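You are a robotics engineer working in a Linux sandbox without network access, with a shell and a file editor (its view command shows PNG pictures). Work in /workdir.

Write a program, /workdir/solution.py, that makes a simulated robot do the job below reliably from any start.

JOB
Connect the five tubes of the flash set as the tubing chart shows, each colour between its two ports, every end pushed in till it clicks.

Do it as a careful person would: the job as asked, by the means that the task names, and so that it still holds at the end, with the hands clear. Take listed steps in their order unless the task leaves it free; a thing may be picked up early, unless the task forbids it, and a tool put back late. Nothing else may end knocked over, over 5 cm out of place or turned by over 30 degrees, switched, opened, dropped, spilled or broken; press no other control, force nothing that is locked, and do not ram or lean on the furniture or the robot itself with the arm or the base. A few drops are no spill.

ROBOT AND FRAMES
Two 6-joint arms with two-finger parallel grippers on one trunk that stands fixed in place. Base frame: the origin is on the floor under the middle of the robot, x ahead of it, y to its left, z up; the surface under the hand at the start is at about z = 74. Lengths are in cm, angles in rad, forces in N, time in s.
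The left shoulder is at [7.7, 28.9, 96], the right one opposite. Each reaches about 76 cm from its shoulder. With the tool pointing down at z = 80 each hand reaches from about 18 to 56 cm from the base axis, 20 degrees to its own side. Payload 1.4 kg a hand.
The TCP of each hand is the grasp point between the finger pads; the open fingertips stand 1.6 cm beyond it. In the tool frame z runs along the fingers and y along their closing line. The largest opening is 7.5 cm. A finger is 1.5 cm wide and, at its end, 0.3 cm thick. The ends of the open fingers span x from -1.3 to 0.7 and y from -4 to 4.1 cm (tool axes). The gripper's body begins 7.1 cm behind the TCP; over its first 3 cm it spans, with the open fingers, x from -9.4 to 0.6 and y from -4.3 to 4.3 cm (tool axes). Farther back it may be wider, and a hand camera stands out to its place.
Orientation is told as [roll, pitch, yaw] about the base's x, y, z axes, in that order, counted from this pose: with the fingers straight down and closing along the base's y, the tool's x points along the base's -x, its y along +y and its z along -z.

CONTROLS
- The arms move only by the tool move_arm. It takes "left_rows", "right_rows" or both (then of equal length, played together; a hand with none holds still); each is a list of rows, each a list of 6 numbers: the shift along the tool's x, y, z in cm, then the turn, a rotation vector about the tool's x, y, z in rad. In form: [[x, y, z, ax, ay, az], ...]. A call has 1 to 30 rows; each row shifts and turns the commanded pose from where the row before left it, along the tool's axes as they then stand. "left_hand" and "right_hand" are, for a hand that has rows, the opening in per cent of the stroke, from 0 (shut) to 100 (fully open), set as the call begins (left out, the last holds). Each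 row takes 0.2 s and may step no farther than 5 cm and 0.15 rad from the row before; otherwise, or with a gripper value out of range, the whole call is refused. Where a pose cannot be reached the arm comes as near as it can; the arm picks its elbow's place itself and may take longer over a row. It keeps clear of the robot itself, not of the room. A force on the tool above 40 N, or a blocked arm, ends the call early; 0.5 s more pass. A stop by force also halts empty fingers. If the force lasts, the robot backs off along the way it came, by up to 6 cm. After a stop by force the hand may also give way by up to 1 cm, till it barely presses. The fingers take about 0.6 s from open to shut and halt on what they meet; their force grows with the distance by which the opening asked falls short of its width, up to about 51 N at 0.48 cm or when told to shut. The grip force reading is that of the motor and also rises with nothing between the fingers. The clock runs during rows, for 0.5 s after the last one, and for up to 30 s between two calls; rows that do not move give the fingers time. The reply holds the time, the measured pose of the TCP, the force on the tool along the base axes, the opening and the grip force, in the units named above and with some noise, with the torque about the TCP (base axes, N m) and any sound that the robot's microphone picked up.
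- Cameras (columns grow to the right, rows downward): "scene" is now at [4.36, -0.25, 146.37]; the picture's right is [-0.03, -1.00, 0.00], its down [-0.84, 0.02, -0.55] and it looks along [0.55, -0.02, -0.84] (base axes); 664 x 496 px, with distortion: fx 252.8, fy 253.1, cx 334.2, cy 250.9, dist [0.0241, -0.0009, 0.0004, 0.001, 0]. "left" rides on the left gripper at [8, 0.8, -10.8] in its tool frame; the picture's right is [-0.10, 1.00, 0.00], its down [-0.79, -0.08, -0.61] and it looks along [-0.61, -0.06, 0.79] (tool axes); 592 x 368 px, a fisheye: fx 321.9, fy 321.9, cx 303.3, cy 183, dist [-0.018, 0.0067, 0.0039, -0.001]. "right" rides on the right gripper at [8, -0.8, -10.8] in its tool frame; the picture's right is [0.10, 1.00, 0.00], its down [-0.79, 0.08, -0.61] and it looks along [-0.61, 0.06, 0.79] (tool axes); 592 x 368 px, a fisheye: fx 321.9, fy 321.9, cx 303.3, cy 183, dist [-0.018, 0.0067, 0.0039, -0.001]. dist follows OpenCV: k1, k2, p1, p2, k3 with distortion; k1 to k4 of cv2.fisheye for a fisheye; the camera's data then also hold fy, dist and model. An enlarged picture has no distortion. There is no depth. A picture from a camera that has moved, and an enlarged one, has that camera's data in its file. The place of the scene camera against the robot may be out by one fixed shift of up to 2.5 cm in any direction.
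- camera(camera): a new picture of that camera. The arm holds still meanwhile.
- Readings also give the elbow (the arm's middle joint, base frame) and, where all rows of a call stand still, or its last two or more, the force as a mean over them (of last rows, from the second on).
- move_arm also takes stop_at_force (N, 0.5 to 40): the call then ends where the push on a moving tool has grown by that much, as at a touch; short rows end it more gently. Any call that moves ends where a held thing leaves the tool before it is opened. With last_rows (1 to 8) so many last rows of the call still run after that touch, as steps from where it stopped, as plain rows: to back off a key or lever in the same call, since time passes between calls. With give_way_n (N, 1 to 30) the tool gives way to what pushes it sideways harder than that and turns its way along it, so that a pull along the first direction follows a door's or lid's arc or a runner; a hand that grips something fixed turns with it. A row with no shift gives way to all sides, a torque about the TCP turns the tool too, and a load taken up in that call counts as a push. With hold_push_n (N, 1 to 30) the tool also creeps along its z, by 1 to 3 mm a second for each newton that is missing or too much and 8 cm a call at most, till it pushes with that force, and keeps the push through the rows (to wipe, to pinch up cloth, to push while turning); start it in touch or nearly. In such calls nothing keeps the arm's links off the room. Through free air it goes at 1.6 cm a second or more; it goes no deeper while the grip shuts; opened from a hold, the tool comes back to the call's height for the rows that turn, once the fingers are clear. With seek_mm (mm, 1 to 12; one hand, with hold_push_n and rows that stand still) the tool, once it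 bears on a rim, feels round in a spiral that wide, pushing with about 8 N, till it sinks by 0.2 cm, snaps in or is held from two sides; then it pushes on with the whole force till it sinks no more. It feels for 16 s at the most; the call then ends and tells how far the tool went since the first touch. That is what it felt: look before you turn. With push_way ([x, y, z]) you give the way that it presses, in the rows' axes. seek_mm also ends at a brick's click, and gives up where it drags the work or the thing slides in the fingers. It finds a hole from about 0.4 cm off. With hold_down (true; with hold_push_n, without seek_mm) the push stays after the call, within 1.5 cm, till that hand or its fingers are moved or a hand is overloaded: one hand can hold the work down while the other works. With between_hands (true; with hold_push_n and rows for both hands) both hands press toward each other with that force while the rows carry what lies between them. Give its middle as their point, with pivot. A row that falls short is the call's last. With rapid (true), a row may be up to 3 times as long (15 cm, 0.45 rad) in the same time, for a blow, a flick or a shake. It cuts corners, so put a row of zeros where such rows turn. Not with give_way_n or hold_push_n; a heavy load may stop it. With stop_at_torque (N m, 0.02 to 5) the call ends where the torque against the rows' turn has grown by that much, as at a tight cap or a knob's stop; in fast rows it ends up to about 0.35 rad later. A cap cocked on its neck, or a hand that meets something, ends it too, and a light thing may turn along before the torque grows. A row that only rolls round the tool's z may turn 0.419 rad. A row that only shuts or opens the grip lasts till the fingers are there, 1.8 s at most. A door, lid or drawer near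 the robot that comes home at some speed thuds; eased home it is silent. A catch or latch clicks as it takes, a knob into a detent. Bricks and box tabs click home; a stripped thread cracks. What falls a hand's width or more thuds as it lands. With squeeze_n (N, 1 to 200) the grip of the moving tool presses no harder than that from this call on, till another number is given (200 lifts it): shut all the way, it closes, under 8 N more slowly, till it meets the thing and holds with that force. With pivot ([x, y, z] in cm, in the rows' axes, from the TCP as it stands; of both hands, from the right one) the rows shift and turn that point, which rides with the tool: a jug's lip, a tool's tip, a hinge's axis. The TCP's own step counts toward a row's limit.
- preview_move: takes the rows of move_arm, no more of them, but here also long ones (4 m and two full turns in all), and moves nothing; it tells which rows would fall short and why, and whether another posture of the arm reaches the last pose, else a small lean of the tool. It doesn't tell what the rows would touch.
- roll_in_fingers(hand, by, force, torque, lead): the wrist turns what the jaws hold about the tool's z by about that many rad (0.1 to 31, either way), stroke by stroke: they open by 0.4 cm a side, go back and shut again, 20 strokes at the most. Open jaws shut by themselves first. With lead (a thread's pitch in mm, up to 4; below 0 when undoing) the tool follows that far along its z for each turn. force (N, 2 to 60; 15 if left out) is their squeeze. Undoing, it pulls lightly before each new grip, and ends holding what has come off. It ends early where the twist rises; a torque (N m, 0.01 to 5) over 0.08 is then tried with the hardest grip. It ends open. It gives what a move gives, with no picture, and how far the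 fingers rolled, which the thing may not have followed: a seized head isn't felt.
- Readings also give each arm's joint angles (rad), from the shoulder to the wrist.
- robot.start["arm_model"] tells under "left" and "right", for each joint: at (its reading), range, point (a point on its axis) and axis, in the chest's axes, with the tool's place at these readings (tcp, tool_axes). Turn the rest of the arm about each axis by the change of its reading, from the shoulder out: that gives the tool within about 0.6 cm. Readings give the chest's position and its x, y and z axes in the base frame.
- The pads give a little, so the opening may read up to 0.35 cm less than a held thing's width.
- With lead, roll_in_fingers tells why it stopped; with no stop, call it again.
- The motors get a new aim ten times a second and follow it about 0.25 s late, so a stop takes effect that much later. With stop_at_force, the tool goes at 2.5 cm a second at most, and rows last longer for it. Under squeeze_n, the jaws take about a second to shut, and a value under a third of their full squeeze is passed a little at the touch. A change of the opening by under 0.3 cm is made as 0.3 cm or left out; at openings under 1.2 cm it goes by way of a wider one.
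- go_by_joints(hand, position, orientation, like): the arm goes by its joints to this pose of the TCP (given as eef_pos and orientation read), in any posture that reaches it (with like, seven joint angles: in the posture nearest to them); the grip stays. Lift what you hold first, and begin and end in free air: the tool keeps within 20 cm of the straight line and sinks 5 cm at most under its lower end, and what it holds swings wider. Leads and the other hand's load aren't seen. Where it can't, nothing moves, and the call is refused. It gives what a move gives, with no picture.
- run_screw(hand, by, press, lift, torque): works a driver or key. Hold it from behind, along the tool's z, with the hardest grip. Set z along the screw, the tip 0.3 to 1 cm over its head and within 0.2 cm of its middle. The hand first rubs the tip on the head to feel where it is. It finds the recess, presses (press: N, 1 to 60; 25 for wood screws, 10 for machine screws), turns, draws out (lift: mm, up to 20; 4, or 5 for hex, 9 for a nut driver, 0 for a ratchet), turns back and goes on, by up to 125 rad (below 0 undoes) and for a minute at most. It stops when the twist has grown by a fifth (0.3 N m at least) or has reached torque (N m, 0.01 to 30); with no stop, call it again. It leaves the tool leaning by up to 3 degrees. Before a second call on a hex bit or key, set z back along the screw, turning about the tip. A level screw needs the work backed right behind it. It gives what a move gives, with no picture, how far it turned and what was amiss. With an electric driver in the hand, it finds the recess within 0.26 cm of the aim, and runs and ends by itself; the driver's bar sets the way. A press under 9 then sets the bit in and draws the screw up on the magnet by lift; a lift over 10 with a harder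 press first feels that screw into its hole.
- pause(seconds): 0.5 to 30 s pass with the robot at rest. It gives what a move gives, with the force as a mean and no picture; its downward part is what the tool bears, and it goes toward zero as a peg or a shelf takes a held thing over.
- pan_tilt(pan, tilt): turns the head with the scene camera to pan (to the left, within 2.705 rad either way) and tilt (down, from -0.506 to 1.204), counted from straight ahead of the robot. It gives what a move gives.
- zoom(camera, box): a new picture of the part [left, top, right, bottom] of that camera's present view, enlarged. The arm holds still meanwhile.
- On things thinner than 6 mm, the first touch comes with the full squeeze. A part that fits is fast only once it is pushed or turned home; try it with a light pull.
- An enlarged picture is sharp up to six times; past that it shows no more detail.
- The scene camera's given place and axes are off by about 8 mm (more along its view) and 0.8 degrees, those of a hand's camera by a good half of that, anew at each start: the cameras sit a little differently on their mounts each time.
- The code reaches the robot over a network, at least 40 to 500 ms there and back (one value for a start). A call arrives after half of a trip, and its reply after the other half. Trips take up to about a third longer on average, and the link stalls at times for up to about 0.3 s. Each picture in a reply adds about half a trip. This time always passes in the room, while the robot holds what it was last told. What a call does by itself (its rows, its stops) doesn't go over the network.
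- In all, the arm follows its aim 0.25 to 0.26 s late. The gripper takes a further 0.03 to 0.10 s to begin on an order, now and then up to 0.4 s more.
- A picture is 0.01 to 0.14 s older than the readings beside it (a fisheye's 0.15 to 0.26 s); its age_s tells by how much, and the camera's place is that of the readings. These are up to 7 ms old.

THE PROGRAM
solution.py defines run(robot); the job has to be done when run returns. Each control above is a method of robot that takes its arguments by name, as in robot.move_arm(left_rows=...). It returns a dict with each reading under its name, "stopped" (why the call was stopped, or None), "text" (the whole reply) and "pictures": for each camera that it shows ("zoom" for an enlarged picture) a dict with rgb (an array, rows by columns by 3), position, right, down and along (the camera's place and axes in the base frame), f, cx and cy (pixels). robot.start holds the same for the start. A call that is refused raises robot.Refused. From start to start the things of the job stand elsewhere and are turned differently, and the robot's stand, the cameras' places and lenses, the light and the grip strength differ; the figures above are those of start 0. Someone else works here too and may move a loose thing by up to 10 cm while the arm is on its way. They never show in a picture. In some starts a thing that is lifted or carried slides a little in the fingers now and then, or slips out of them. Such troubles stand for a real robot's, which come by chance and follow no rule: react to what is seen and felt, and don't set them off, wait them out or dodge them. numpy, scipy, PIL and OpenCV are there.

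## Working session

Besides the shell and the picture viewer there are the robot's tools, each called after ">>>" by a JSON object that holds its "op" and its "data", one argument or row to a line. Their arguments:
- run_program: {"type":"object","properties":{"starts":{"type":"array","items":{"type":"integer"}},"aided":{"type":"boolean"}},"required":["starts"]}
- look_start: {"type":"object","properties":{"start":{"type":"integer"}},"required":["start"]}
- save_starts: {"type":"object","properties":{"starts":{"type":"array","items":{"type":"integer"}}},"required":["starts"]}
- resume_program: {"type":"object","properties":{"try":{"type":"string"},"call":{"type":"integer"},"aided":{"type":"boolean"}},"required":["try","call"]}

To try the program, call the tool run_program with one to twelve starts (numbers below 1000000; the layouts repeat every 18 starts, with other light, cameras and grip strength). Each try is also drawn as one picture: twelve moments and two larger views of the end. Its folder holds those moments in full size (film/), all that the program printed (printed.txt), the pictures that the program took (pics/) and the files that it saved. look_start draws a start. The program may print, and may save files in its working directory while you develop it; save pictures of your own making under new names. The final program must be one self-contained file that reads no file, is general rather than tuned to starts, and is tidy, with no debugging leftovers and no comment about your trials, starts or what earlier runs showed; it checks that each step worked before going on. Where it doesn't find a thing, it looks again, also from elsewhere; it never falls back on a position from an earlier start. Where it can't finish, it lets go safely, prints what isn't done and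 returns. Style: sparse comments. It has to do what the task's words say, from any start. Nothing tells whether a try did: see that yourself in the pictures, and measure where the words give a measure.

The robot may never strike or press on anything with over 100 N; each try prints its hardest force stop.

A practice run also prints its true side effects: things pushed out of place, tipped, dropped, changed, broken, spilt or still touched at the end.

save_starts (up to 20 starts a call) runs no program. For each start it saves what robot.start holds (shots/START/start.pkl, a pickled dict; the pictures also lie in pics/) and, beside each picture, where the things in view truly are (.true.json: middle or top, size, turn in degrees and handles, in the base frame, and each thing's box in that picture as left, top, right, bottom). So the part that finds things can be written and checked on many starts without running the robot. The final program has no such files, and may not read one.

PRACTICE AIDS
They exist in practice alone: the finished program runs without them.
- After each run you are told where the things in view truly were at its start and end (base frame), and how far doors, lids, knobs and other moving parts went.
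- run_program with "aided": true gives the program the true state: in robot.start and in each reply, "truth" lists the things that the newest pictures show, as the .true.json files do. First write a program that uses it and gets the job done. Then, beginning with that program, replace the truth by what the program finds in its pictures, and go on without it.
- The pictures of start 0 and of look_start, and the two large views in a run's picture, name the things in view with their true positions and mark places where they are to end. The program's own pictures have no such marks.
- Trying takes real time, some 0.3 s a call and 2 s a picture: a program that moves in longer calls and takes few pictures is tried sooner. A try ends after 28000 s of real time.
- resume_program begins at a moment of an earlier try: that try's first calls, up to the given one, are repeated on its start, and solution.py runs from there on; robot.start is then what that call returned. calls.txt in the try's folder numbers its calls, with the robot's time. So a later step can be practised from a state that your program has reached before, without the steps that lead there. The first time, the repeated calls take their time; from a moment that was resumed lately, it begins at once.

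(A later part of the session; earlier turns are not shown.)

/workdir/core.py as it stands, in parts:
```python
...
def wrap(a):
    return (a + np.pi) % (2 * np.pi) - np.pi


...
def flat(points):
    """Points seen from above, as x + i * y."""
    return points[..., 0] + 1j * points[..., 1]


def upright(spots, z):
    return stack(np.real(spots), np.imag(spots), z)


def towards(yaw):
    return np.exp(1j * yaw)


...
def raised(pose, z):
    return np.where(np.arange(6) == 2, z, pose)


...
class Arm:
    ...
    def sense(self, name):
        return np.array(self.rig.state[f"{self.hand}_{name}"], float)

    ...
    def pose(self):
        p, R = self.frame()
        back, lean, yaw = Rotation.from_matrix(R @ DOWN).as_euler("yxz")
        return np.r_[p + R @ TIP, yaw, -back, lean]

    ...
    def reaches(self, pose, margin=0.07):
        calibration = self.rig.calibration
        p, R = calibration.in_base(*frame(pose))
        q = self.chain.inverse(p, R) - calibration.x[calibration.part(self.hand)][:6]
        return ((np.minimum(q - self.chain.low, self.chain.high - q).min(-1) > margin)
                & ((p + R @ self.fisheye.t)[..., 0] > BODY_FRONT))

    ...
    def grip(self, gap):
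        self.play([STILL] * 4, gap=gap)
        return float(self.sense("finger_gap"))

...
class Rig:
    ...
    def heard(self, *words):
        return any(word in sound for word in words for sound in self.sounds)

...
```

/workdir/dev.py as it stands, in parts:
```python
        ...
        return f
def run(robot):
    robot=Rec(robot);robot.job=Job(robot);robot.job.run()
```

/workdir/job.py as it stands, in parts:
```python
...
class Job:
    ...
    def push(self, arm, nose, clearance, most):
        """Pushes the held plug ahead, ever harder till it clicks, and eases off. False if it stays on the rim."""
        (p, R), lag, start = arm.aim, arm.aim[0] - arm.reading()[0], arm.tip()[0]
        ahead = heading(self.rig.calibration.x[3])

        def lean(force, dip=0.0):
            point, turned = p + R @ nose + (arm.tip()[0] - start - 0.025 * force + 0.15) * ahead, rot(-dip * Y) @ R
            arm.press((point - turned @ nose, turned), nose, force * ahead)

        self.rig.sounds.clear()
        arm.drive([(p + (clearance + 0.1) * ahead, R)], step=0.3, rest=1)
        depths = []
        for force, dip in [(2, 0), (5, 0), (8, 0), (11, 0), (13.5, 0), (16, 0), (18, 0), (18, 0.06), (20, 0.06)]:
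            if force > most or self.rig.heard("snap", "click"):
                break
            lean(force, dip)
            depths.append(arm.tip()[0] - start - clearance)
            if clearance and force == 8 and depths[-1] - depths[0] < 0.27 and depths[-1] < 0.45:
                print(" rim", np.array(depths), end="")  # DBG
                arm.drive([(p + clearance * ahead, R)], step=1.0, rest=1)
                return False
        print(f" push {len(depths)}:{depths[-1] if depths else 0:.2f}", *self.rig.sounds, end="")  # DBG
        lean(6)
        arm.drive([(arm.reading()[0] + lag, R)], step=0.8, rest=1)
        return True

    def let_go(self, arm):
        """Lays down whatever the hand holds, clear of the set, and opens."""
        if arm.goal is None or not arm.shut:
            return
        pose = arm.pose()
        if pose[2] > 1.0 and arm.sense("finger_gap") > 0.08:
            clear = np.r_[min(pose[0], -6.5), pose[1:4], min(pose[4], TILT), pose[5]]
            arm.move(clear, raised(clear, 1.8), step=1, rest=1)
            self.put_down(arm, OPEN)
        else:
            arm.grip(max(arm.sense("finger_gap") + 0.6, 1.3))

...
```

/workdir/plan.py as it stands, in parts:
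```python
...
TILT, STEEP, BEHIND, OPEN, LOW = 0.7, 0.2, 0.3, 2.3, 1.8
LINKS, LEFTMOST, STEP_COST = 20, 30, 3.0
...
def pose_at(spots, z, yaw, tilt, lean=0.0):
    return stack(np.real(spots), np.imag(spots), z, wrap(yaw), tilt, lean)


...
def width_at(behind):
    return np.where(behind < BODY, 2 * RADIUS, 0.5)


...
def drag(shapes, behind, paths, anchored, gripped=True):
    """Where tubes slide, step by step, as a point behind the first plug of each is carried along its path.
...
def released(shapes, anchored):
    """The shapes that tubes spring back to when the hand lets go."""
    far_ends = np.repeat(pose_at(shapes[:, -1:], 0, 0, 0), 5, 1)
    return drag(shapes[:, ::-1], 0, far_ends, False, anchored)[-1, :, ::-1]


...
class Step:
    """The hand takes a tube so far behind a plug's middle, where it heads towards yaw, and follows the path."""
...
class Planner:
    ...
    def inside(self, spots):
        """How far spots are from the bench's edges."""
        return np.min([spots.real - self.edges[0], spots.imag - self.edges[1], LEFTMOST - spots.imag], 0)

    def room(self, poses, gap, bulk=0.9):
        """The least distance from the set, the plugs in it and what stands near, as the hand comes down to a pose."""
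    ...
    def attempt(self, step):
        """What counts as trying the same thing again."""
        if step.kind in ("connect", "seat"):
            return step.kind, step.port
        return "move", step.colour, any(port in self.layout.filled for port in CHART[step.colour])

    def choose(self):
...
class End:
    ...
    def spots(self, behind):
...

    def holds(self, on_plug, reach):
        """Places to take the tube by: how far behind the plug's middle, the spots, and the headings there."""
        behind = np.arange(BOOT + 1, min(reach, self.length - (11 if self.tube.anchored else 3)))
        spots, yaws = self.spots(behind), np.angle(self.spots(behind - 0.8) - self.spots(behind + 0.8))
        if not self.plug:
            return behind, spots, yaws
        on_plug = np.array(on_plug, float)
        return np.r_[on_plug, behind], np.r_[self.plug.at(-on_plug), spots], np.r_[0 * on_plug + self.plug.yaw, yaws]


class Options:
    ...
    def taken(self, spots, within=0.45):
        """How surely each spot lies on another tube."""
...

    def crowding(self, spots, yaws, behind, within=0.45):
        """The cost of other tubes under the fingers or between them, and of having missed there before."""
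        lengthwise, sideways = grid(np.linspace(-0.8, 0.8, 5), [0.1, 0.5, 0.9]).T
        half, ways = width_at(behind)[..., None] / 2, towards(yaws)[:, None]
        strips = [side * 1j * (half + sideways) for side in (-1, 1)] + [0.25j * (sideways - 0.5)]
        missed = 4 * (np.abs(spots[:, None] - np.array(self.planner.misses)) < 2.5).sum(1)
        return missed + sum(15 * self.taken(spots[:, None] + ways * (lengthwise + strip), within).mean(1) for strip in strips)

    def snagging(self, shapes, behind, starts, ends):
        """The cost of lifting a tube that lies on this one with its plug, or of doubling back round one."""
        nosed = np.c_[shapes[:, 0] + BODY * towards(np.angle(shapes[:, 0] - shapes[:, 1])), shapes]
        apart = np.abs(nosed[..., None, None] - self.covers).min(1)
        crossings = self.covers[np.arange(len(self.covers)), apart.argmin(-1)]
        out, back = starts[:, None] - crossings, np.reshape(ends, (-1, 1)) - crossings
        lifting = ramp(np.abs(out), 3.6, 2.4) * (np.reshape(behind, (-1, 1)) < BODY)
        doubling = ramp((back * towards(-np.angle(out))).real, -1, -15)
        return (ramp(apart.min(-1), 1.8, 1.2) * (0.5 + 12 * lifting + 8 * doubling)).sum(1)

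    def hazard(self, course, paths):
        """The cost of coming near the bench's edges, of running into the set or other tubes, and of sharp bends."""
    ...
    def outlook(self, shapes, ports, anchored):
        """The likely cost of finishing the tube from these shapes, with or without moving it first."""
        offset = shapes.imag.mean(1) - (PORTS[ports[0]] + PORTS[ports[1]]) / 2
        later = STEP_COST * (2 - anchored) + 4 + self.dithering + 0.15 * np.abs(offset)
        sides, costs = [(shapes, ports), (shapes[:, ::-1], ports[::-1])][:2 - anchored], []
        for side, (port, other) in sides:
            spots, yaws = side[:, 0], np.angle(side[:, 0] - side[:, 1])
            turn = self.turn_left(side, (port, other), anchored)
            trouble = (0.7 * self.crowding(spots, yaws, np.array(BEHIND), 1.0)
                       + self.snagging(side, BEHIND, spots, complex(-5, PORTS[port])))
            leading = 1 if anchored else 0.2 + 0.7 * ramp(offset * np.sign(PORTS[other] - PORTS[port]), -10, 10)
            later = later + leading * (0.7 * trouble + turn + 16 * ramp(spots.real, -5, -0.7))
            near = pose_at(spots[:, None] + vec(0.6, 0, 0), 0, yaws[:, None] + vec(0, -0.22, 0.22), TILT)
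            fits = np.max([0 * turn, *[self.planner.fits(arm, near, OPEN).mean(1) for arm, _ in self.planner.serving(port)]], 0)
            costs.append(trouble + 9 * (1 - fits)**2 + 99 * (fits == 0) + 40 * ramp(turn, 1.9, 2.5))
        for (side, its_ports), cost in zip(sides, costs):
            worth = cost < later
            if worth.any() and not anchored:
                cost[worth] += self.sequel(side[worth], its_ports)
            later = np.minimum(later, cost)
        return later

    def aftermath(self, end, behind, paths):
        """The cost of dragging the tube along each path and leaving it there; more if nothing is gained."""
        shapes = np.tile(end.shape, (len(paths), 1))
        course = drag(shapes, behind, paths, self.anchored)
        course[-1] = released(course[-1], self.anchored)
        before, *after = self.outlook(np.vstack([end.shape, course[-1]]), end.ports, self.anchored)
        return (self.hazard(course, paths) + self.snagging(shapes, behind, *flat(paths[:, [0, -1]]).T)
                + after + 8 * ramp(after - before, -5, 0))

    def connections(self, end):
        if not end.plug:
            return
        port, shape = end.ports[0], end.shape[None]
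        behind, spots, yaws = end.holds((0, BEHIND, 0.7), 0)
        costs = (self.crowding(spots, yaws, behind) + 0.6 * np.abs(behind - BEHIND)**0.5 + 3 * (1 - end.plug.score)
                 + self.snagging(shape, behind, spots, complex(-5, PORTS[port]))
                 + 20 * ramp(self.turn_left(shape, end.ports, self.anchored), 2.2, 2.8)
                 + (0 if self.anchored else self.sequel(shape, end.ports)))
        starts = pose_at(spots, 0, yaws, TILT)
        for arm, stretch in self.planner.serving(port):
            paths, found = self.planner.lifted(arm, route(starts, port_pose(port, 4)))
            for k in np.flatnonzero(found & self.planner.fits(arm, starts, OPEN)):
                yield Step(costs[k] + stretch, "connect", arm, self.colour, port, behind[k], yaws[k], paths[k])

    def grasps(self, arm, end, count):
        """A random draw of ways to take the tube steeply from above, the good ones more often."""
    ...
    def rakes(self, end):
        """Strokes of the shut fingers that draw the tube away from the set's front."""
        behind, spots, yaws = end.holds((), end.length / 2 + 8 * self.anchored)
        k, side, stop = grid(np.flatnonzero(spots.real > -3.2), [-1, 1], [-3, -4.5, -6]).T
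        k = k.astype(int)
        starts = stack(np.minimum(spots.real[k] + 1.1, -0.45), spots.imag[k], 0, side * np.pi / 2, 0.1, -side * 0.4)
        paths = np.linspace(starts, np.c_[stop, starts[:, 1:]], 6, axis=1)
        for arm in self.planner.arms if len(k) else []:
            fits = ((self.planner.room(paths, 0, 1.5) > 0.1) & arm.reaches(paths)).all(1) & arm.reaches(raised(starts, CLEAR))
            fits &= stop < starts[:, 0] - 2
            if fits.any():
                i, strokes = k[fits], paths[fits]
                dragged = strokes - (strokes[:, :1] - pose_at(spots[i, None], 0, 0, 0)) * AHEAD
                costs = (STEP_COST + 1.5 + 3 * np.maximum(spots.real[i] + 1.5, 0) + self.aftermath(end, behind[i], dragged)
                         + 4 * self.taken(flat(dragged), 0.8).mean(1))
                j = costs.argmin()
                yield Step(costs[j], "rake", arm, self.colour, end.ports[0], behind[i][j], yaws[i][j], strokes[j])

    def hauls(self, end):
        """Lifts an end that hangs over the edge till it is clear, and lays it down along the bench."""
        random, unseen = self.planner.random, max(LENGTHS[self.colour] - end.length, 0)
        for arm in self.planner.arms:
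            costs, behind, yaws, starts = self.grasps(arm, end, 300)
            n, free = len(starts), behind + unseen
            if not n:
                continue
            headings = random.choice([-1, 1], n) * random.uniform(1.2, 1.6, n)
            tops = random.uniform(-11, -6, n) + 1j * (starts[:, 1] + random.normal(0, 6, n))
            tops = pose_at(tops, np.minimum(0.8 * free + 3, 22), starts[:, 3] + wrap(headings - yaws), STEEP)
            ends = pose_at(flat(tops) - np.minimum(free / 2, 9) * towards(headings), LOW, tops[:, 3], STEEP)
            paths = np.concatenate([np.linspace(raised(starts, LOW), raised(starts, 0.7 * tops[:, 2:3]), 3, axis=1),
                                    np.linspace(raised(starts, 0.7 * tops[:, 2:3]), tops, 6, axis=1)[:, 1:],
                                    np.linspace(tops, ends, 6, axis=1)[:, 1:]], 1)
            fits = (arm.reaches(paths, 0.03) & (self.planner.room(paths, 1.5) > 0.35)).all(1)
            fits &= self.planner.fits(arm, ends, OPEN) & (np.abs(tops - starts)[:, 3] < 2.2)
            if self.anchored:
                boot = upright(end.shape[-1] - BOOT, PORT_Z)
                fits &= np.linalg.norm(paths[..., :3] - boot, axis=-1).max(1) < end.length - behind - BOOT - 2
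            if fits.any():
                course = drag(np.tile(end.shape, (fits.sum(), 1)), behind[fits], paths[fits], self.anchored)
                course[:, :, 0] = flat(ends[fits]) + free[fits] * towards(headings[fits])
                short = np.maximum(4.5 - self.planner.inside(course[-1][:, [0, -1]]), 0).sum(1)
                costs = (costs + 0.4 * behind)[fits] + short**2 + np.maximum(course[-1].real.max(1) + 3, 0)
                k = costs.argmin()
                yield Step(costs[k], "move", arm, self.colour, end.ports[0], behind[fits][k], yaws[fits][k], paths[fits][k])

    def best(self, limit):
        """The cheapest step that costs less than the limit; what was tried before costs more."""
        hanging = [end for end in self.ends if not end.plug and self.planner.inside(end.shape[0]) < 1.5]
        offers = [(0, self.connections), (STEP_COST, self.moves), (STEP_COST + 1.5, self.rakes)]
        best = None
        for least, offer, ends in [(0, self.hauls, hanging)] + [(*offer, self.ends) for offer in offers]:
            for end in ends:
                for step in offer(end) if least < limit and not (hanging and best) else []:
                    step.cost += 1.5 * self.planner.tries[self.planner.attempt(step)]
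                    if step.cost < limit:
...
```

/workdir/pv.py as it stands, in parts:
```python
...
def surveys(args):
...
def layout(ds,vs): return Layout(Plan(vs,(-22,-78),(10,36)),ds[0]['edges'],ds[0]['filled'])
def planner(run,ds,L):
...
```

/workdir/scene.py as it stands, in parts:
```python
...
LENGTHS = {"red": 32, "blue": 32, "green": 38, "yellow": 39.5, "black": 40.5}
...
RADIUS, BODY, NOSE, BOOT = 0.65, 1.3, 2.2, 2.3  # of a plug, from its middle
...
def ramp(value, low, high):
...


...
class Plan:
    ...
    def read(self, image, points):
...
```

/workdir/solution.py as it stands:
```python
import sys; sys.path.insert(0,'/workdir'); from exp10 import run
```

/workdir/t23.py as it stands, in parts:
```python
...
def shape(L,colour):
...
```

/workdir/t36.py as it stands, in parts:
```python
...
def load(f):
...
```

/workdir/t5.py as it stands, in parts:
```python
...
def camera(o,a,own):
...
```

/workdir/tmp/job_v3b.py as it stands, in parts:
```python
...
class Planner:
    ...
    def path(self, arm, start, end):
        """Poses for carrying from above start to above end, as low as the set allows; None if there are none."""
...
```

View /workdir/tmp/m.png

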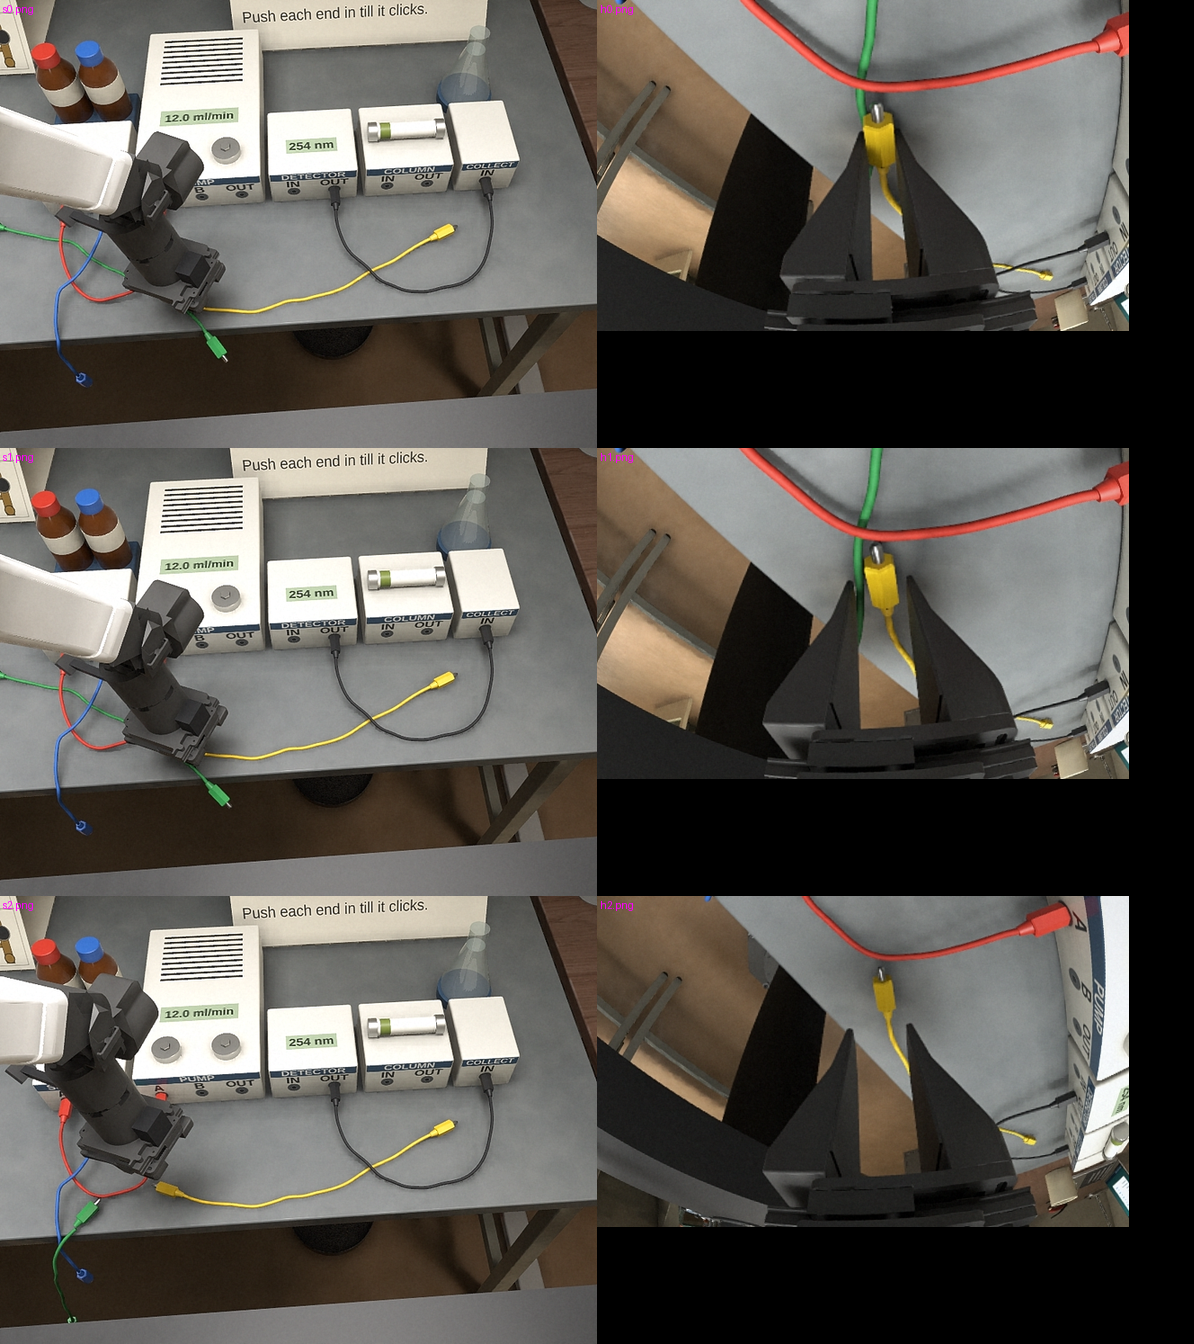

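```bash
cd /workdir; python - <<'E'
s=open('plan.py').read()
old=s[s.index("    def crowding"):s.index("    def snagging")]
new='''    def crowding(self, spots, yaws, behind, within=0.45):
        """The cost of other tubes under the fingers or, worse, along between them, and of having missed there before."""
        lengthwise, sideways = np.linspace(-0.8, 0.8, 5)[:, None], vec(0.1, 0.45, 0.8)
        half, ways = width_at(behind)[..., None, None] / 2, towards(yaws)[:, None, None]
        cost = 4.0 * (np.abs(spots[:, None] - np.array(self.planner.misses)) < 2.5).sum(1)
        for strip in (half + sideways, -half - sideways, 0.25 * (sideways - 0.45)):
            share = self.taken(spots[:, None, None] + ways * (lengthwise + 1j * strip), within).max(2).mean(1)
            cost += 10 * share + 22 * share**3
        return cost

'''
s=s.replace(old,new)
s=s.replace("trouble = (0.7 * self.crowding(spots, yaws, np.array(BEHIND), 1.0)","trouble = (0.5 * self.crowding(spots, yaws, np.array(BEHIND), 1.0)")
old=s[s.index("    def aftermath"):s.index("    def connections")]
new='''    def aftermath(self, end, behind, paths):
        """The cost of dragging the tube along each path and leaving it there; more if nothing is gained."""
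        shapes = np.tile(end.shape, (len(paths), 1))
        course = drag(shapes, behind, paths, self.anchored)
        course[-1] = released(course[-1], self.anchored)
        before, *after = self.outlook(np.vstack([end.shape, course[-1]]), end.ports, self.anchored)
        slack = end.slack(behind, paths)
        tugging = self.anchored * (np.minimum(slack[:, :1], 2.5) - slack).max(1).clip(0)
        return (self.hazard(course, paths) + self.snagging(shapes, behind, *flat(paths[:, [0, -1]]).T)
                + 40 * tugging + after + 8 * ramp(after - before, -5, 0))

'''
s=s.replace(old,new)
s=s.replace('''    def holds(self, on_plug, reach):''','''    def slack(self, behind, paths):
        """How much longer the tube is than the straight way from the hand to the far plug, if that is in its port."""
        boot = upright(self.shape[-1] - BOOT, PORT_Z)
        return self.length - BOOT - behind[:, None] - np.linalg.norm(paths[..., :3] - boot, axis=-1)

    def holds(self, on_plug, reach):''')
s=s.replace('''                boot = upright(end.shape[-1] - BOOT, PORT_Z)
                fits &= np.linalg.norm(paths[..., :3] - boot, axis=-1).max(1) < end.length - behind - BOOT - 2
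''','''                fits &= end.slack(behind, paths).min(1) > 2
''')
s=s.replace("+ 4 * self.taken(flat(dragged), 0.8).mean(1))","+ 8 * self.taken(flat(dragged), 1.0).max(1))")
s=s.replace("0.6 * np.abs(behind - BEHIND)**0.5 + 3","vec(2, 0, 0.4) + 3")
open('plan.py','w').write(s)
s=open('job.py').read()
s=s.replace('''            if force > most or self.rig.heard("snap", "click"):''','''            if force > most or dip and not clearance or self.rig.heard("snap", "click"):''')
s=s.replace('''        """Lays down whatever the hand holds, clear of the set, and opens."""''','''        """Lays down whatever the hand holds, unless it is in a port, and opens."""''')
s=s.replace('''        if pose[2] > 1.0 and arm.sense("finger_gap") > 0.08:''','''        in_port = pose[0] > -1.9 and abs(pose[2] - PORT_Z + 0.5) < 0.6 and abs(pose[3]) < 0.3
        if pose[2] > 1.0 and arm.sense("finger_gap") > 0.08 and not in_port:''')
s=s.replace('''arm.grip(max(arm.sense("finger_gap") + 0.6, 1.3))''','''arm.grip(arm.sense("finger_gap") + 1.3)''')
open('job.py','w').write(s)
E
cat > t40.py <<'E'
from pv import *
np.set_printoptions(precision=2,suppress=True,linewidth=220)
for run,n,ds,vs,st in surveys(sys.argv[1:]):
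    ds[0]['edges']=(-18.8,-74.2);ds[0]['tries']={}
    L=layout(ds,vs);pl=planner(run,ds,L)
    b=pl.choose();print('|',n,b and (b.kind,b.colour,b.arm.hand,b.behind,b.cost));
    if b: print(b.path[::2])
    for t in L.tubes:
        if t.colour=='blue': print(t.ends,t.spots[::5].round(1))
E
python t40.py 016_start17 4 5 1 016_start17 20 21 1
```

```text
 blu:move 48.7-80| 4 ('move', 'blue', 'left', np.float64(4.3), np.float64(-31.28128823748346))
[[-16.73  -5.73   1.8    0.18   0.2    0.  ]
 [-16.16  -5.95   1.8    0.31   0.2    0.  ]
 [-15.58  -6.17   1.8    0.44   0.2    0.  ]
 [-15.01  -6.4    1.8    0.57   0.2    0.  ]
 [-14.44  -6.62   1.8    0.7    0.2    0.  ]
 [-13.87  -6.84   1.8    0.83   0.2    0.  ]]
['SOLVENTS B', None] [ -1.3-5.6j  -3.8-5.6j  -6.2-5.5j  -8.7-5.5j -11.2-5.3j -13.6-5.2j -16.1-5.6j -18.5-6.1j -20.9-6.6j]
 blu:move 51.5-80| 20 ('move', 'blue', 'left', np.float64(6.3), np.float64(-28.548939942390348))
[[-14.78   0.     1.8    0.14   0.2    0.  ]
 [-13.87   0.2    1.8    0.07   0.2    0.  ]
 [-12.96   0.4    1.8    0.01   0.2    0.  ]
 [-12.05   0.59   1.8   -0.06   0.2    0.  ]
 [-11.14   0.79   1.8   -0.13   0.2    0.  ]
 [-10.23   0.99   1.8   -0.2    0.2    0.  ]]
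['SOLVENTS B', None] [ -1.3-5.6j  -3.8-5.5j  -6.1-4.7j  -8.2-3.5j -10.1-1.8j -11.7-0.j  -14.2+0.1j -16.6-0.3j -19. -0.9j]
```

```bash
cd /workdir; python - <<'E'
s=open('plan.py').read()
old=s[s.index("    def hauls"):]
new='''    def hauls(self, end):
        """Lifts an end that hangs over the edge back onto the bench, and lays the tube down in a quarter circle."""
        planner, random, unseen = self.planner, self.planner.random, max(LENGTHS[self.colour] - end.length, 0)
        for arm in planner.arms:
            costs, behind, yaws, starts = self.grasps(arm, end, 1500)
            n, free, radius = len(starts), behind + unseen, (end.length - behind - BOOT) * 2 / np.pi
            side = random.choice([-1, 1], n)
            headings = side * random.uniform(1.1, 1.5, n)
            tops = random.uniform(-11, -5, n) + 1j * (starts[:, 1] + side * random.uniform(0, 9, n))
            tops = pose_at(tops, free * random.uniform(0.6, 1.0, n), starts[:, 3] + wrap(headings - yaws), STEEP)
            ends = end.shape[-1] - BOOT + radius * (1j * side - 0.85) if self.anchored else flat(tops)
            ends, lifts = pose_at(ends, LOW, tops[:, 3], STEEP), (starts + tops) / 2
            paths = np.linspace([raised(starts, LOW), lifts, tops], [lifts, tops, ends], 4, False).transpose(2, 1, 0, 3)
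            paths = np.hstack([paths.reshape(n, 12, 6), ends[:, None]])
            fits = (arm.reaches(paths, 0.03) & (planner.room(paths, 1.5) > 0.35)).all(1) & planner.fits(arm, ends, OPEN)
            fits &= (np.abs(tops - starts)[:, 3] < 2.2) & (end.slack(behind, paths)[:, 2:].min(1) > 2 if self.anchored else True)
            plugs = flat(ends) + free * towards(headings)
            costs = (costs + 0.4 * behind + 2 * np.maximum(free + 4 - np.hypot(planner.inside(flat(tops)), tops[:, 2]), 0)
                     + np.maximum(6 - planner.inside(plugs), 0)**2 + 2 * np.maximum(plugs.real + 4, 0)
                     + 0.2 * np.abs(plugs.imag - PORTS[end.ports[0]]))
            if fits.any():
                k = np.where(fits, costs, np.inf).argmin()
                yield Step(costs[k], "move", arm, self.colour, end.ports[0], behind[k], yaws[k], paths[k])

    def best(self, limit):
        """The cheapest step that costs less than the limit; what was tried before costs more."""
        hanging = [end for end in self.ends if not end.plug and self.planner.inside(end.shape[0]) < 1.5]
        offers = [(0, self.connections), (STEP_COST, self.moves), (STEP_COST + 1.5, self.rakes)]
        best = None
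        for least, offer in [(0, self.hauls)] if hanging else offers:
            for end in hanging or self.ends:
                for step in offer(end) if least < limit else []:
                    step.cost += 1.5 * self.planner.tries[self.planner.attempt(step)]
                    if step.cost < limit:
                        best, limit = step, step.cost
        return best
'''
s=s.replace(old,new);open('plan.py','w').write(s)
E
python t40.py 016_start17 4 5 1 016_start17 20 21 1; echo "import sys; sys.path.insert(0,'/workdir'); from dev import run" > solution.py
```

```text
 blu:move 14.4-80| 4 ('move', 'blue', 'left', np.float64(4.3), np.float64(-65.61095581522615))
[[-16.73  -5.73   1.8    0.18   0.2    0.  ]
 [-13.86  -5.54   4.11  -0.3    0.2    0.  ]
 [-10.99  -5.35   6.42  -0.78   0.2    0.  ]
 [ -8.13  -5.16   9.63  -1.25   0.2    0.  ]
 [ -5.26  -4.97  12.84  -1.73   0.2    0.  ]
 [ -8.    -1.09   7.32  -1.73   0.2    0.  ]
 [-10.74   2.8    1.8   -1.73   0.2    0.  ]]
['SOLVENTS B', None] [ -1.3-5.6j  -3.8-5.6j  -6.2-5.5j  -8.7-5.5j -11.2-5.3j -13.6-5.2j -16.1-5.6j -18.5-6.1j -20.9-6.6j]
 blu:move 10.5-80| 20 ('move', 'blue', 'left', np.float64(4.3), np.float64(-69.46648344566468))
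[[-16.74  -0.36   1.8    0.27   0.2    0.  ]
 [-13.91  -0.14   4.38  -0.25   0.2    0.  ]
 [-11.08   0.07   6.96  -0.76   0.2    0.  ]
 [ -8.26   0.29  10.45  -1.27   0.2    0.  ]
 [ -5.43   0.5   13.93  -1.79   0.2    0.  ]
 [ -8.61   2.27   7.86  -1.79   0.2    0.  ]
 [-11.79   4.03   1.8   -1.79   0.2    0.  ]]
['SOLVENTS B', None] [ -1.3-5.6j  -3.8-5.5j  -6.1-4.7j  -8.2-3.5j -10.1-1.8j -11.7-0.j  -14.2+0.1j -16.6-0.3j -19. -0.9j]
```

>>> {"op": "resume_program", "data": {
  "try": "016_start17",
  "call": 156
}}

```text
start 17: the program crashed; ended at 291 s after 0 calls; force stops 0; side effects: none; picture: runs/018_start17/film.png
truly, at the start (base frame, cm): red tube middle [39.9, 26.7, 74.3]; red tube end middle [42.9, 42.5, 74.6], turned 169.0 degrees; red tube end middle [37.0, 11.0, 74.6], turned 169.0 degrees; blue tube middle [33.2, -19.3, 74.3]; blue tube end middle [33.2, -3.3, 74.6], turned 180.0 degrees; blue tube end middle [33.2, -35.3, 74.6], turned -179.0 degrees; yellow tube middle [46.8, -16.8, 74.3]; yellow tube end middle [47.1, 2.9, 74.6], turned 180.0 degrees; yellow tube end middle [46.5, -36.6, 74.6], turned 179.0 degrees; green tube middle [44.9, 11.8, 74.3]; green tube end middle [43.9, 30.7, 74.6], turned -177.0 degrees; green tube end middle [45.9, -7.1, 74.6], turned -177.0 degrees; black tube middle [42.6, 1.8, 74.3]; black tube end middle [43.5, 22.0, 74.6], turned 178.0 degrees; black tube end middle [41.8, -18.4, 74.6], turned 177.0 degrees; mug middle [49.0, -60.0, 77.7], turned -50.0 degrees
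truly, at the end (base frame, cm): red tube middle [39.0, 25.3, 75.5]; red tube end middle [47.2, 31.8, 76.6], turned -100.0 degrees; red tube end middle [47.2, 19.0, 76.6], turned 25.0 degrees; blue tube middle [33.1, 25.9, 72.6]; blue tube end middle [47.2, 26.2, 76.6], turned -45.0 degrees; blue tube end middle [26.3, 25.5, 60.5], turned -166.0 degrees; yellow tube middle [46.8, -16.8, 74.3]; yellow tube end middle [47.1, 2.9, 74.6], turned 180.0 degrees; yellow tube end middle [46.5, -36.6, 74.6], turned 179.0 degrees; green tube middle [44.9, 11.8, 74.3]; green tube end middle [43.9, 30.7, 74.6], turned -177.0 degrees; green tube end middle [45.9, -7.1, 74.6], turned -177.0 degrees; black tube middle [42.6, 1.8, 74.3]; black tube end middle [43.5, 22.0, 74.6], turned 178.0 degrees; black tube end middle [41.8, -18.4, 74.6], turned 177.0 degrees; mug middle [49.0, -60.0, 77.7], turned -50.0 degrees
Traceback (most recent call last):
  File "/workdir/dev.py", line 35, in run
    robot=Rec(robot);robot.job=Job(robot);robot.job.run()
                               ~~~^^^^^^^
  File "/workdir/job.py", line 13, in __init__
    self.rig = Rig(robot)
               ~~~^^^^^^^
  File "/workdir/core.py", line 585, in __init__
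    self.arms = [Arm(self, hand) for hand in HANDS]
                 ~~~^^^^^^^^^^^^
  File "/workdir/core.py", line 435, in __init__
    self.fisheye = self.in_tool(rig.state["pictures"][hand])
                                ~~~~~~~~~~~~~~~~~~~~~^^^^^^
KeyError: 'left'
```

```bash
cd /workdir; python - <<'E'
s=open('dev.py').read()
s=s.replace("def run(robot):\n","""def run(robot):
    if 'left' not in robot.start.get('pictures',{}):
        robot.start['pictures']={c:robot.camera(camera=c)['pictures'][c] for c in('scene','left','right')}
        if 'arm_model' not in robot.start: robot.start['arm_model']=pickle.load(open('/workdir/runs/016_start17/start.pkl','rb'))['arm_model']
""")
open('dev.py','w').write(s)
E
```

```text
(no output)
```

>>> {"op": "resume_program", "data": {
  "try": "016_start17",
  "call": 156
}}

```text
start 17: the program ran to its end; ended at 1790 s after 831 calls; force stops 0; side effects: none; picture: runs/019_start17/film.png
truly, at the start (base frame, cm): red tube middle [39.9, 26.7, 74.3]; red tube end middle [42.9, 42.5, 74.6], turned 169.0 degrees; red tube end middle [37.0, 11.0, 74.6], turned 169.0 degrees; blue tube middle [33.2, -19.3, 74.3]; blue tube end middle [33.2, -3.3, 74.6], turned 180.0 degrees; blue tube end middle [33.2, -35.3, 74.6], turned -179.0 degrees; yellow tube middle [46.8, -16.8, 74.3]; yellow tube end middle [47.1, 2.9, 74.6], turned 180.0 degrees; yellow tube end middle [46.5, -36.6, 74.6], turned 179.0 degrees; green tube middle [44.9, 11.8, 74.3]; green tube end middle [43.9, 30.7, 74.6], turned -177.0 degrees; green tube end middle [45.9, -7.1, 74.6], turned -177.0 degrees; black tube middle [42.6, 1.8, 74.3]; black tube end middle [43.5, 22.0, 74.6], turned 178.0 degrees; black tube end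 middle [41.8, -18.4, 74.6], turned 177.0 degrees; mug middle [49.0, -60.0, 77.7], turned -50.0 degrees
truly, at the end (base frame, cm): red tube middle [39.2, 24.7, 75.3]; red tube end middle [47.2, 31.8, 76.6], turned -73.0 degrees; red tube end middle [47.2, 18.9, 76.6], turned 138.0 degrees; blue tube middle [40.0, 19.8, 76.2]; blue tube end middle [47.2, 26.1, 76.6], turned -90.0 degrees; blue tube end middle [47.2, 13.5, 76.6], turned -109.0 degrees; yellow tube middle [37.6, -2.5, 75.8]; yellow tube end middle [47.2, 8.0, 76.6], turned -91.0 degrees; yellow tube end middle [47.1, -12.2, 76.7], turned -89.0 degrees; green tube middle [38.2, -9.6, 75.2]; green tube end middle [47.2, 0.8, 76.6], turned -92.0 degrees; green tube end middle [47.2, -17.8, 76.6], turned -90.0 degrees; black tube middle [37.6, -15.6, 75.3]; black tube end middle [47.2, -4.8, 76.6], turned 83.0 degrees; black tube end middle [47.2, -26.0, 76.6], turned -124.0 degrees; mug middle [49.0, -60.0, 77.7], turned -50.0 degrees
 [ -8.2 -30.9  -0.3] DETECTOR IN seen 0.15,0.01|0.94 down [ 0.24 -0.08  0.32] F7 held p0|0.42 push 6:1.48 snap
 blu:move 6.5-0
[1094] l move blue b0.3 [ -3.  -22.3  -1.5] [ -6.6 -18.8  -1.7   1.8] seen 0.35,-0.08|0.93 down [ 0.04 -0.1   0.42] F5
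 blu:move 6.5-0
[1131] l move blue b0.3 [ -6.6 -20.   -1.2] [ -6.9 -16.2  -1.4   1.8] seen 0.34,-0.14|0.95 down [-0.11  0.09  0.1 ] F7
 blu:move 7.7-0
[1167] l move blue b-0.4 [ -6.9 -15.8  -1.2] [ -8.4 -18.1  -1.5   1.8] seen 0.43,-0.08|0.94 down [-0.1   0.08  0.06] F9
 blu:move 9.3-0
[1206] l move blue b0.3 [ -8.1 -18.3  -1.4] [ -6.5 -15.9  -1.8   1.8] seen 0.54,-0.09|0.95 down [-0.13 -0.06  0.12] F9
 blu:move 10.5-0
[1243] l move blue b-0.4 [ -6.6 -15.3  -1.6] [ -7.8 -17.6  -1.4   1.8] seen 0.42,-0.07|0.94 down [-0.02 -0.09  0.13] F5
 blu:move 12.0-0
[1281] l move blue b-0.4 [ -7.5 -16.9  -1.3] [ -9.5 -14.3  -1.2   4.5] seen 0.41,-0.13|0.94 down [ 0.01 -0.01  0.1 ] F6
 blu:move 36.6-0 yel:move 35.1-0
[1320] r move yellow b13.3 [ -2.4 -42.2  -1.5] [ -7.1 -43.1  -1.3   1.8] seen 0.30,0.00|0.83 down [-0.07  0.    0.35] F8
 blu:move 36.9-0 yel:move 30.8-0
[1362] r move yellow b-0.4 [ -2.2 -69.2  -1.4] [ -8.7 -59.4  -1.1   1.8] seen 0.08,-0.03|0.97 down [ 0.09 -0.12  0.16] F6
 blu:move 36.8-0 yel:conn 24.7-0
[1400] r connect yellow b0.0 [ -9.1 -59.3  -1.1] COLUMN IN seen 0.12,-0.05|0.93 down [ 0.15 -0.01  0.21] F6 held p0|0.50 push 8:1.50 snap
 yel:conn 0.5-30
[1463] l connect yellow b0.3 [ -2.5 -24.8   0.1] PUMP OUT seen 0.15,-0.01|0.97 down [ 0.09 -0.07  0.16] F5 held p0|0.48 push 7:1.43 snap
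 blu:move 35.6-0
[1516] l move blue b0.8 [-8.9 -7.1  1.8] [-6.2 -6.5  1.6  1.8] seen 0.24,-0.03|0.96 down [-0.07 -0.04  0.13] F9
 blu:move 41.8-0
[1553] l move blue b0.8 [-6.3 -6.7  1.7] [-9.9 -6.8  1.3  1.8] seen 0.42,-0.11|0.93 down [0.04 0.04 0.1 ] F7
 blu:move 41.3-0
[1589] l move blue b0.8 [-9.4 -7.1  1.8] [-6.1 -6.1  1.1  1.8] seen 0.23,-0.02|0.96 down [0.01 0.02 0.16] F9
 blu:conn 31.3-0
[1628] l connect blue b0.3 [-5.7 -6.3  1.5] SOLVENTS B seen 0.36,0.00|0.96 down [0.02 0.12 0.11] F8 held p-0|0.49 rim [0.08 0.16 0.31] held p-1|0.48 push 8:1.39 snap
 blu:move 46.5-30
[1705] l move blue b-0.4 [-10.7  -3.    0.9] [-10.6 -12.    1.6   1.8] seen 0.24,0.02|0.86 down [ 0.3  -0.04  0.31] F5 gap 0.46
  HALTED the fingers did not close on the blue tube
 blu:conn 1.9-30
[1731] l connect blue b0.3 [-10.3  -5.7   1. ] PUMP B seen 0.31,-0.01|0.96 down [0.08 0.05 0.26] F10 held p3|0.44 push 8:1.41 snap
All five tubes are connected.
```

```bash
cd /workdir; cut -c1-190 runs/019_start17/printed.txt | grep -v "^$" | head -40; python pv.py -t 019_start17 0 18 1
```

```text
left 7 7 [-0.36 -0.51  0.64] [47.95 32.47 73.78  0.01] [-18.8 -74.2]
right 7 7 [-0.42  0.7   0.89] [47.93 33.57 73.58  0.04] [-18.8 -74.2]
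(SOLVENTS A out -0.05) (PUMP A out -0.04) (SOLVENTS B out -0.06) blu:move 14.4-80
[370] l move blue b4.3 [-16.7  -5.7   0.2] [-10.7   2.8  -1.7   1.8] seen 0.10,0.00|0.73 down [-0.09  0.05  0.21] F10
(SOLVENTS B out 0.14) blu:conn 20.4-30
[408] l connect blue b0.3 [-11.9  16.2   1.5] PUMP B seen 0.47,0.01|0.97 down [0.   0.11 0.26] F14 held p-1|0.46 push 5:1.37 snap
(SOLVENTS B out 0.14) yel:move 33.8--7 bla:move 5.7--18
[464] r move black b0.3 [ -6.7 -49.9   1.5] [ -6.1 -66.3   1.8   1.8] seen 0.03,0.03|0.87 down [ 0.12 -0.04  0.24] F5
(SOLVENTS B out 0.13) yel:move 33.8--7 gre:move 26.3--14 bla:conn 1.3--18
[505] r connect black b0.3 [ -6.1 -26.5   1.4] DETECTOR OUT seen 0.07,0.04|0.96 down [ 0.03 -0.02  0.25] F5 held p-1|0.46 push 7:1.57 snap
(SOLVENTS B out 0.14) bla:conn 0.3-30
[567] r connect black b0.3 [ -6.1 -67.7  -1.1] COLLECT IN seen 0.09,-0.01|0.85 down [-0.   -0.09  0.17] F10 held p0|0.46 push 8:1.34 snap
(SOLVENTS B out 0.13) yel:rake 30.0--4
[626] r rake yellow b3.3 [ -0.4 -32.2   1.6] [ -6.  -32.2   1.6   0. ] down [ 0.27 -0.03  0.37] [-1.79  1.36  9.04]
(SOLVENTS B out 0.13) yel:move 25.1--3 gre:move 22.2--4
[659] l move green b0.8 [-4.6 -1.9 -1.5] [-10.4 -11.9  -1.8   4.5] seen 0.03,-0.01|0.78 down [ 0.02 -0.05  0.08] F7
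 yel:move 21.3--3 gre:move 10.5--4
[704] r move green b0.3 [ -7.  -43.   -1.5] [ -9.2 -51.1  -0.2   1.8] seen 0.09,-0.01|0.97 down [0.05 0.05 0.21] F7
 gre:conn 2.3--4
[744] r connect green b0.3 [ -8.6 -51.3  -0.7] COLUMN OUT seen 0.16,-0.02|0.96 down [ 0.09 -0.1   0.17] F14 held p-2|0.47 rim [-0.04  0.1   0.2 ] held p-2|0.47 rim [0.2  0.26 0.36] held p-2|
 gre:conn 1.8-30
[835] l connect green b0.3 [-10.3 -18.4   0.8] DETECTOR IN seen 0.16,-0.06|0.75 down [-0.    0.06  0.24] F6 held p-1|0.47 push 9:1.55
  HALTED the green plug did not click into DETECTOR IN
(SOLVENTS B gone) (PUMP B gone) gre:move 6.7-30
[901] l move green b6.3 [-12.1 -31.2   0.8] [-10.4 -29.3   0.8   1.8] seen 0.10,0.00|0.77 down [0.09 0.07 0.2 ] F4
 gre:move 8.3-30
[938] l move green b6.3 [-10.5 -29.7   0.8] [ -9.9 -27.1   0.8   1.8] seen 0.10,0.00|0.73 down [-0.15 -0.    0.13] F6
 gre:conn 2.7-30
[974] l connect green b0.3 [ -4.7 -27.1  -0.5] DETECTOR IN seen 0.22,-0.02|0.96 down [ 0.1  -0.01  0.07] F13 held p-0|0.41 push 9:1.70
  HALTED the green plug did not click into DETECTOR IN
 gre:conn 8.0-30
[1040] l connect green b0.7 [ -8.2 -30.9  -0.3] DETECTOR IN seen 0.15,0.01|0.94 down [ 0.24 -0.08  0.32] F7 held p0|0.42 push 6:1.48 snap
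 blu:move 6.5-0
[1094] l move blue b0.3 [ -3.  -22.3  -1.5] [ -6.6 -18.8  -1.7   1.8] seen 0.35,-0.08|0.93 down [ 0.04 -0.1   0.42] F5
 blu:move 6.5-0
[1131] l move blue b0.3 [ -6.6 -20.   -1.2] [ -6.9 -16.2  -1.4   1.8] seen 0.34,-0.14|0.95 down [-0.11  0.09  0.1 ] F7
 blu:move 7.7-0
[1167] l move blue b-0.4 [ -6.9 -15.8  -1.2] [ -8.4 -18.1  -1.5   1.8] seen 0.43,-0.08|0.94 down [-0.1   0.08  0.06] F9
 blu:move 9.3-0
[1206] l move blue b0.3 [ -8.1 -18.3  -1.4] [ -6.5 -15.9  -1.8   1.8] seen 0.54,-0.09|0.95 down [-0.13 -0.06  0.12] F9
```

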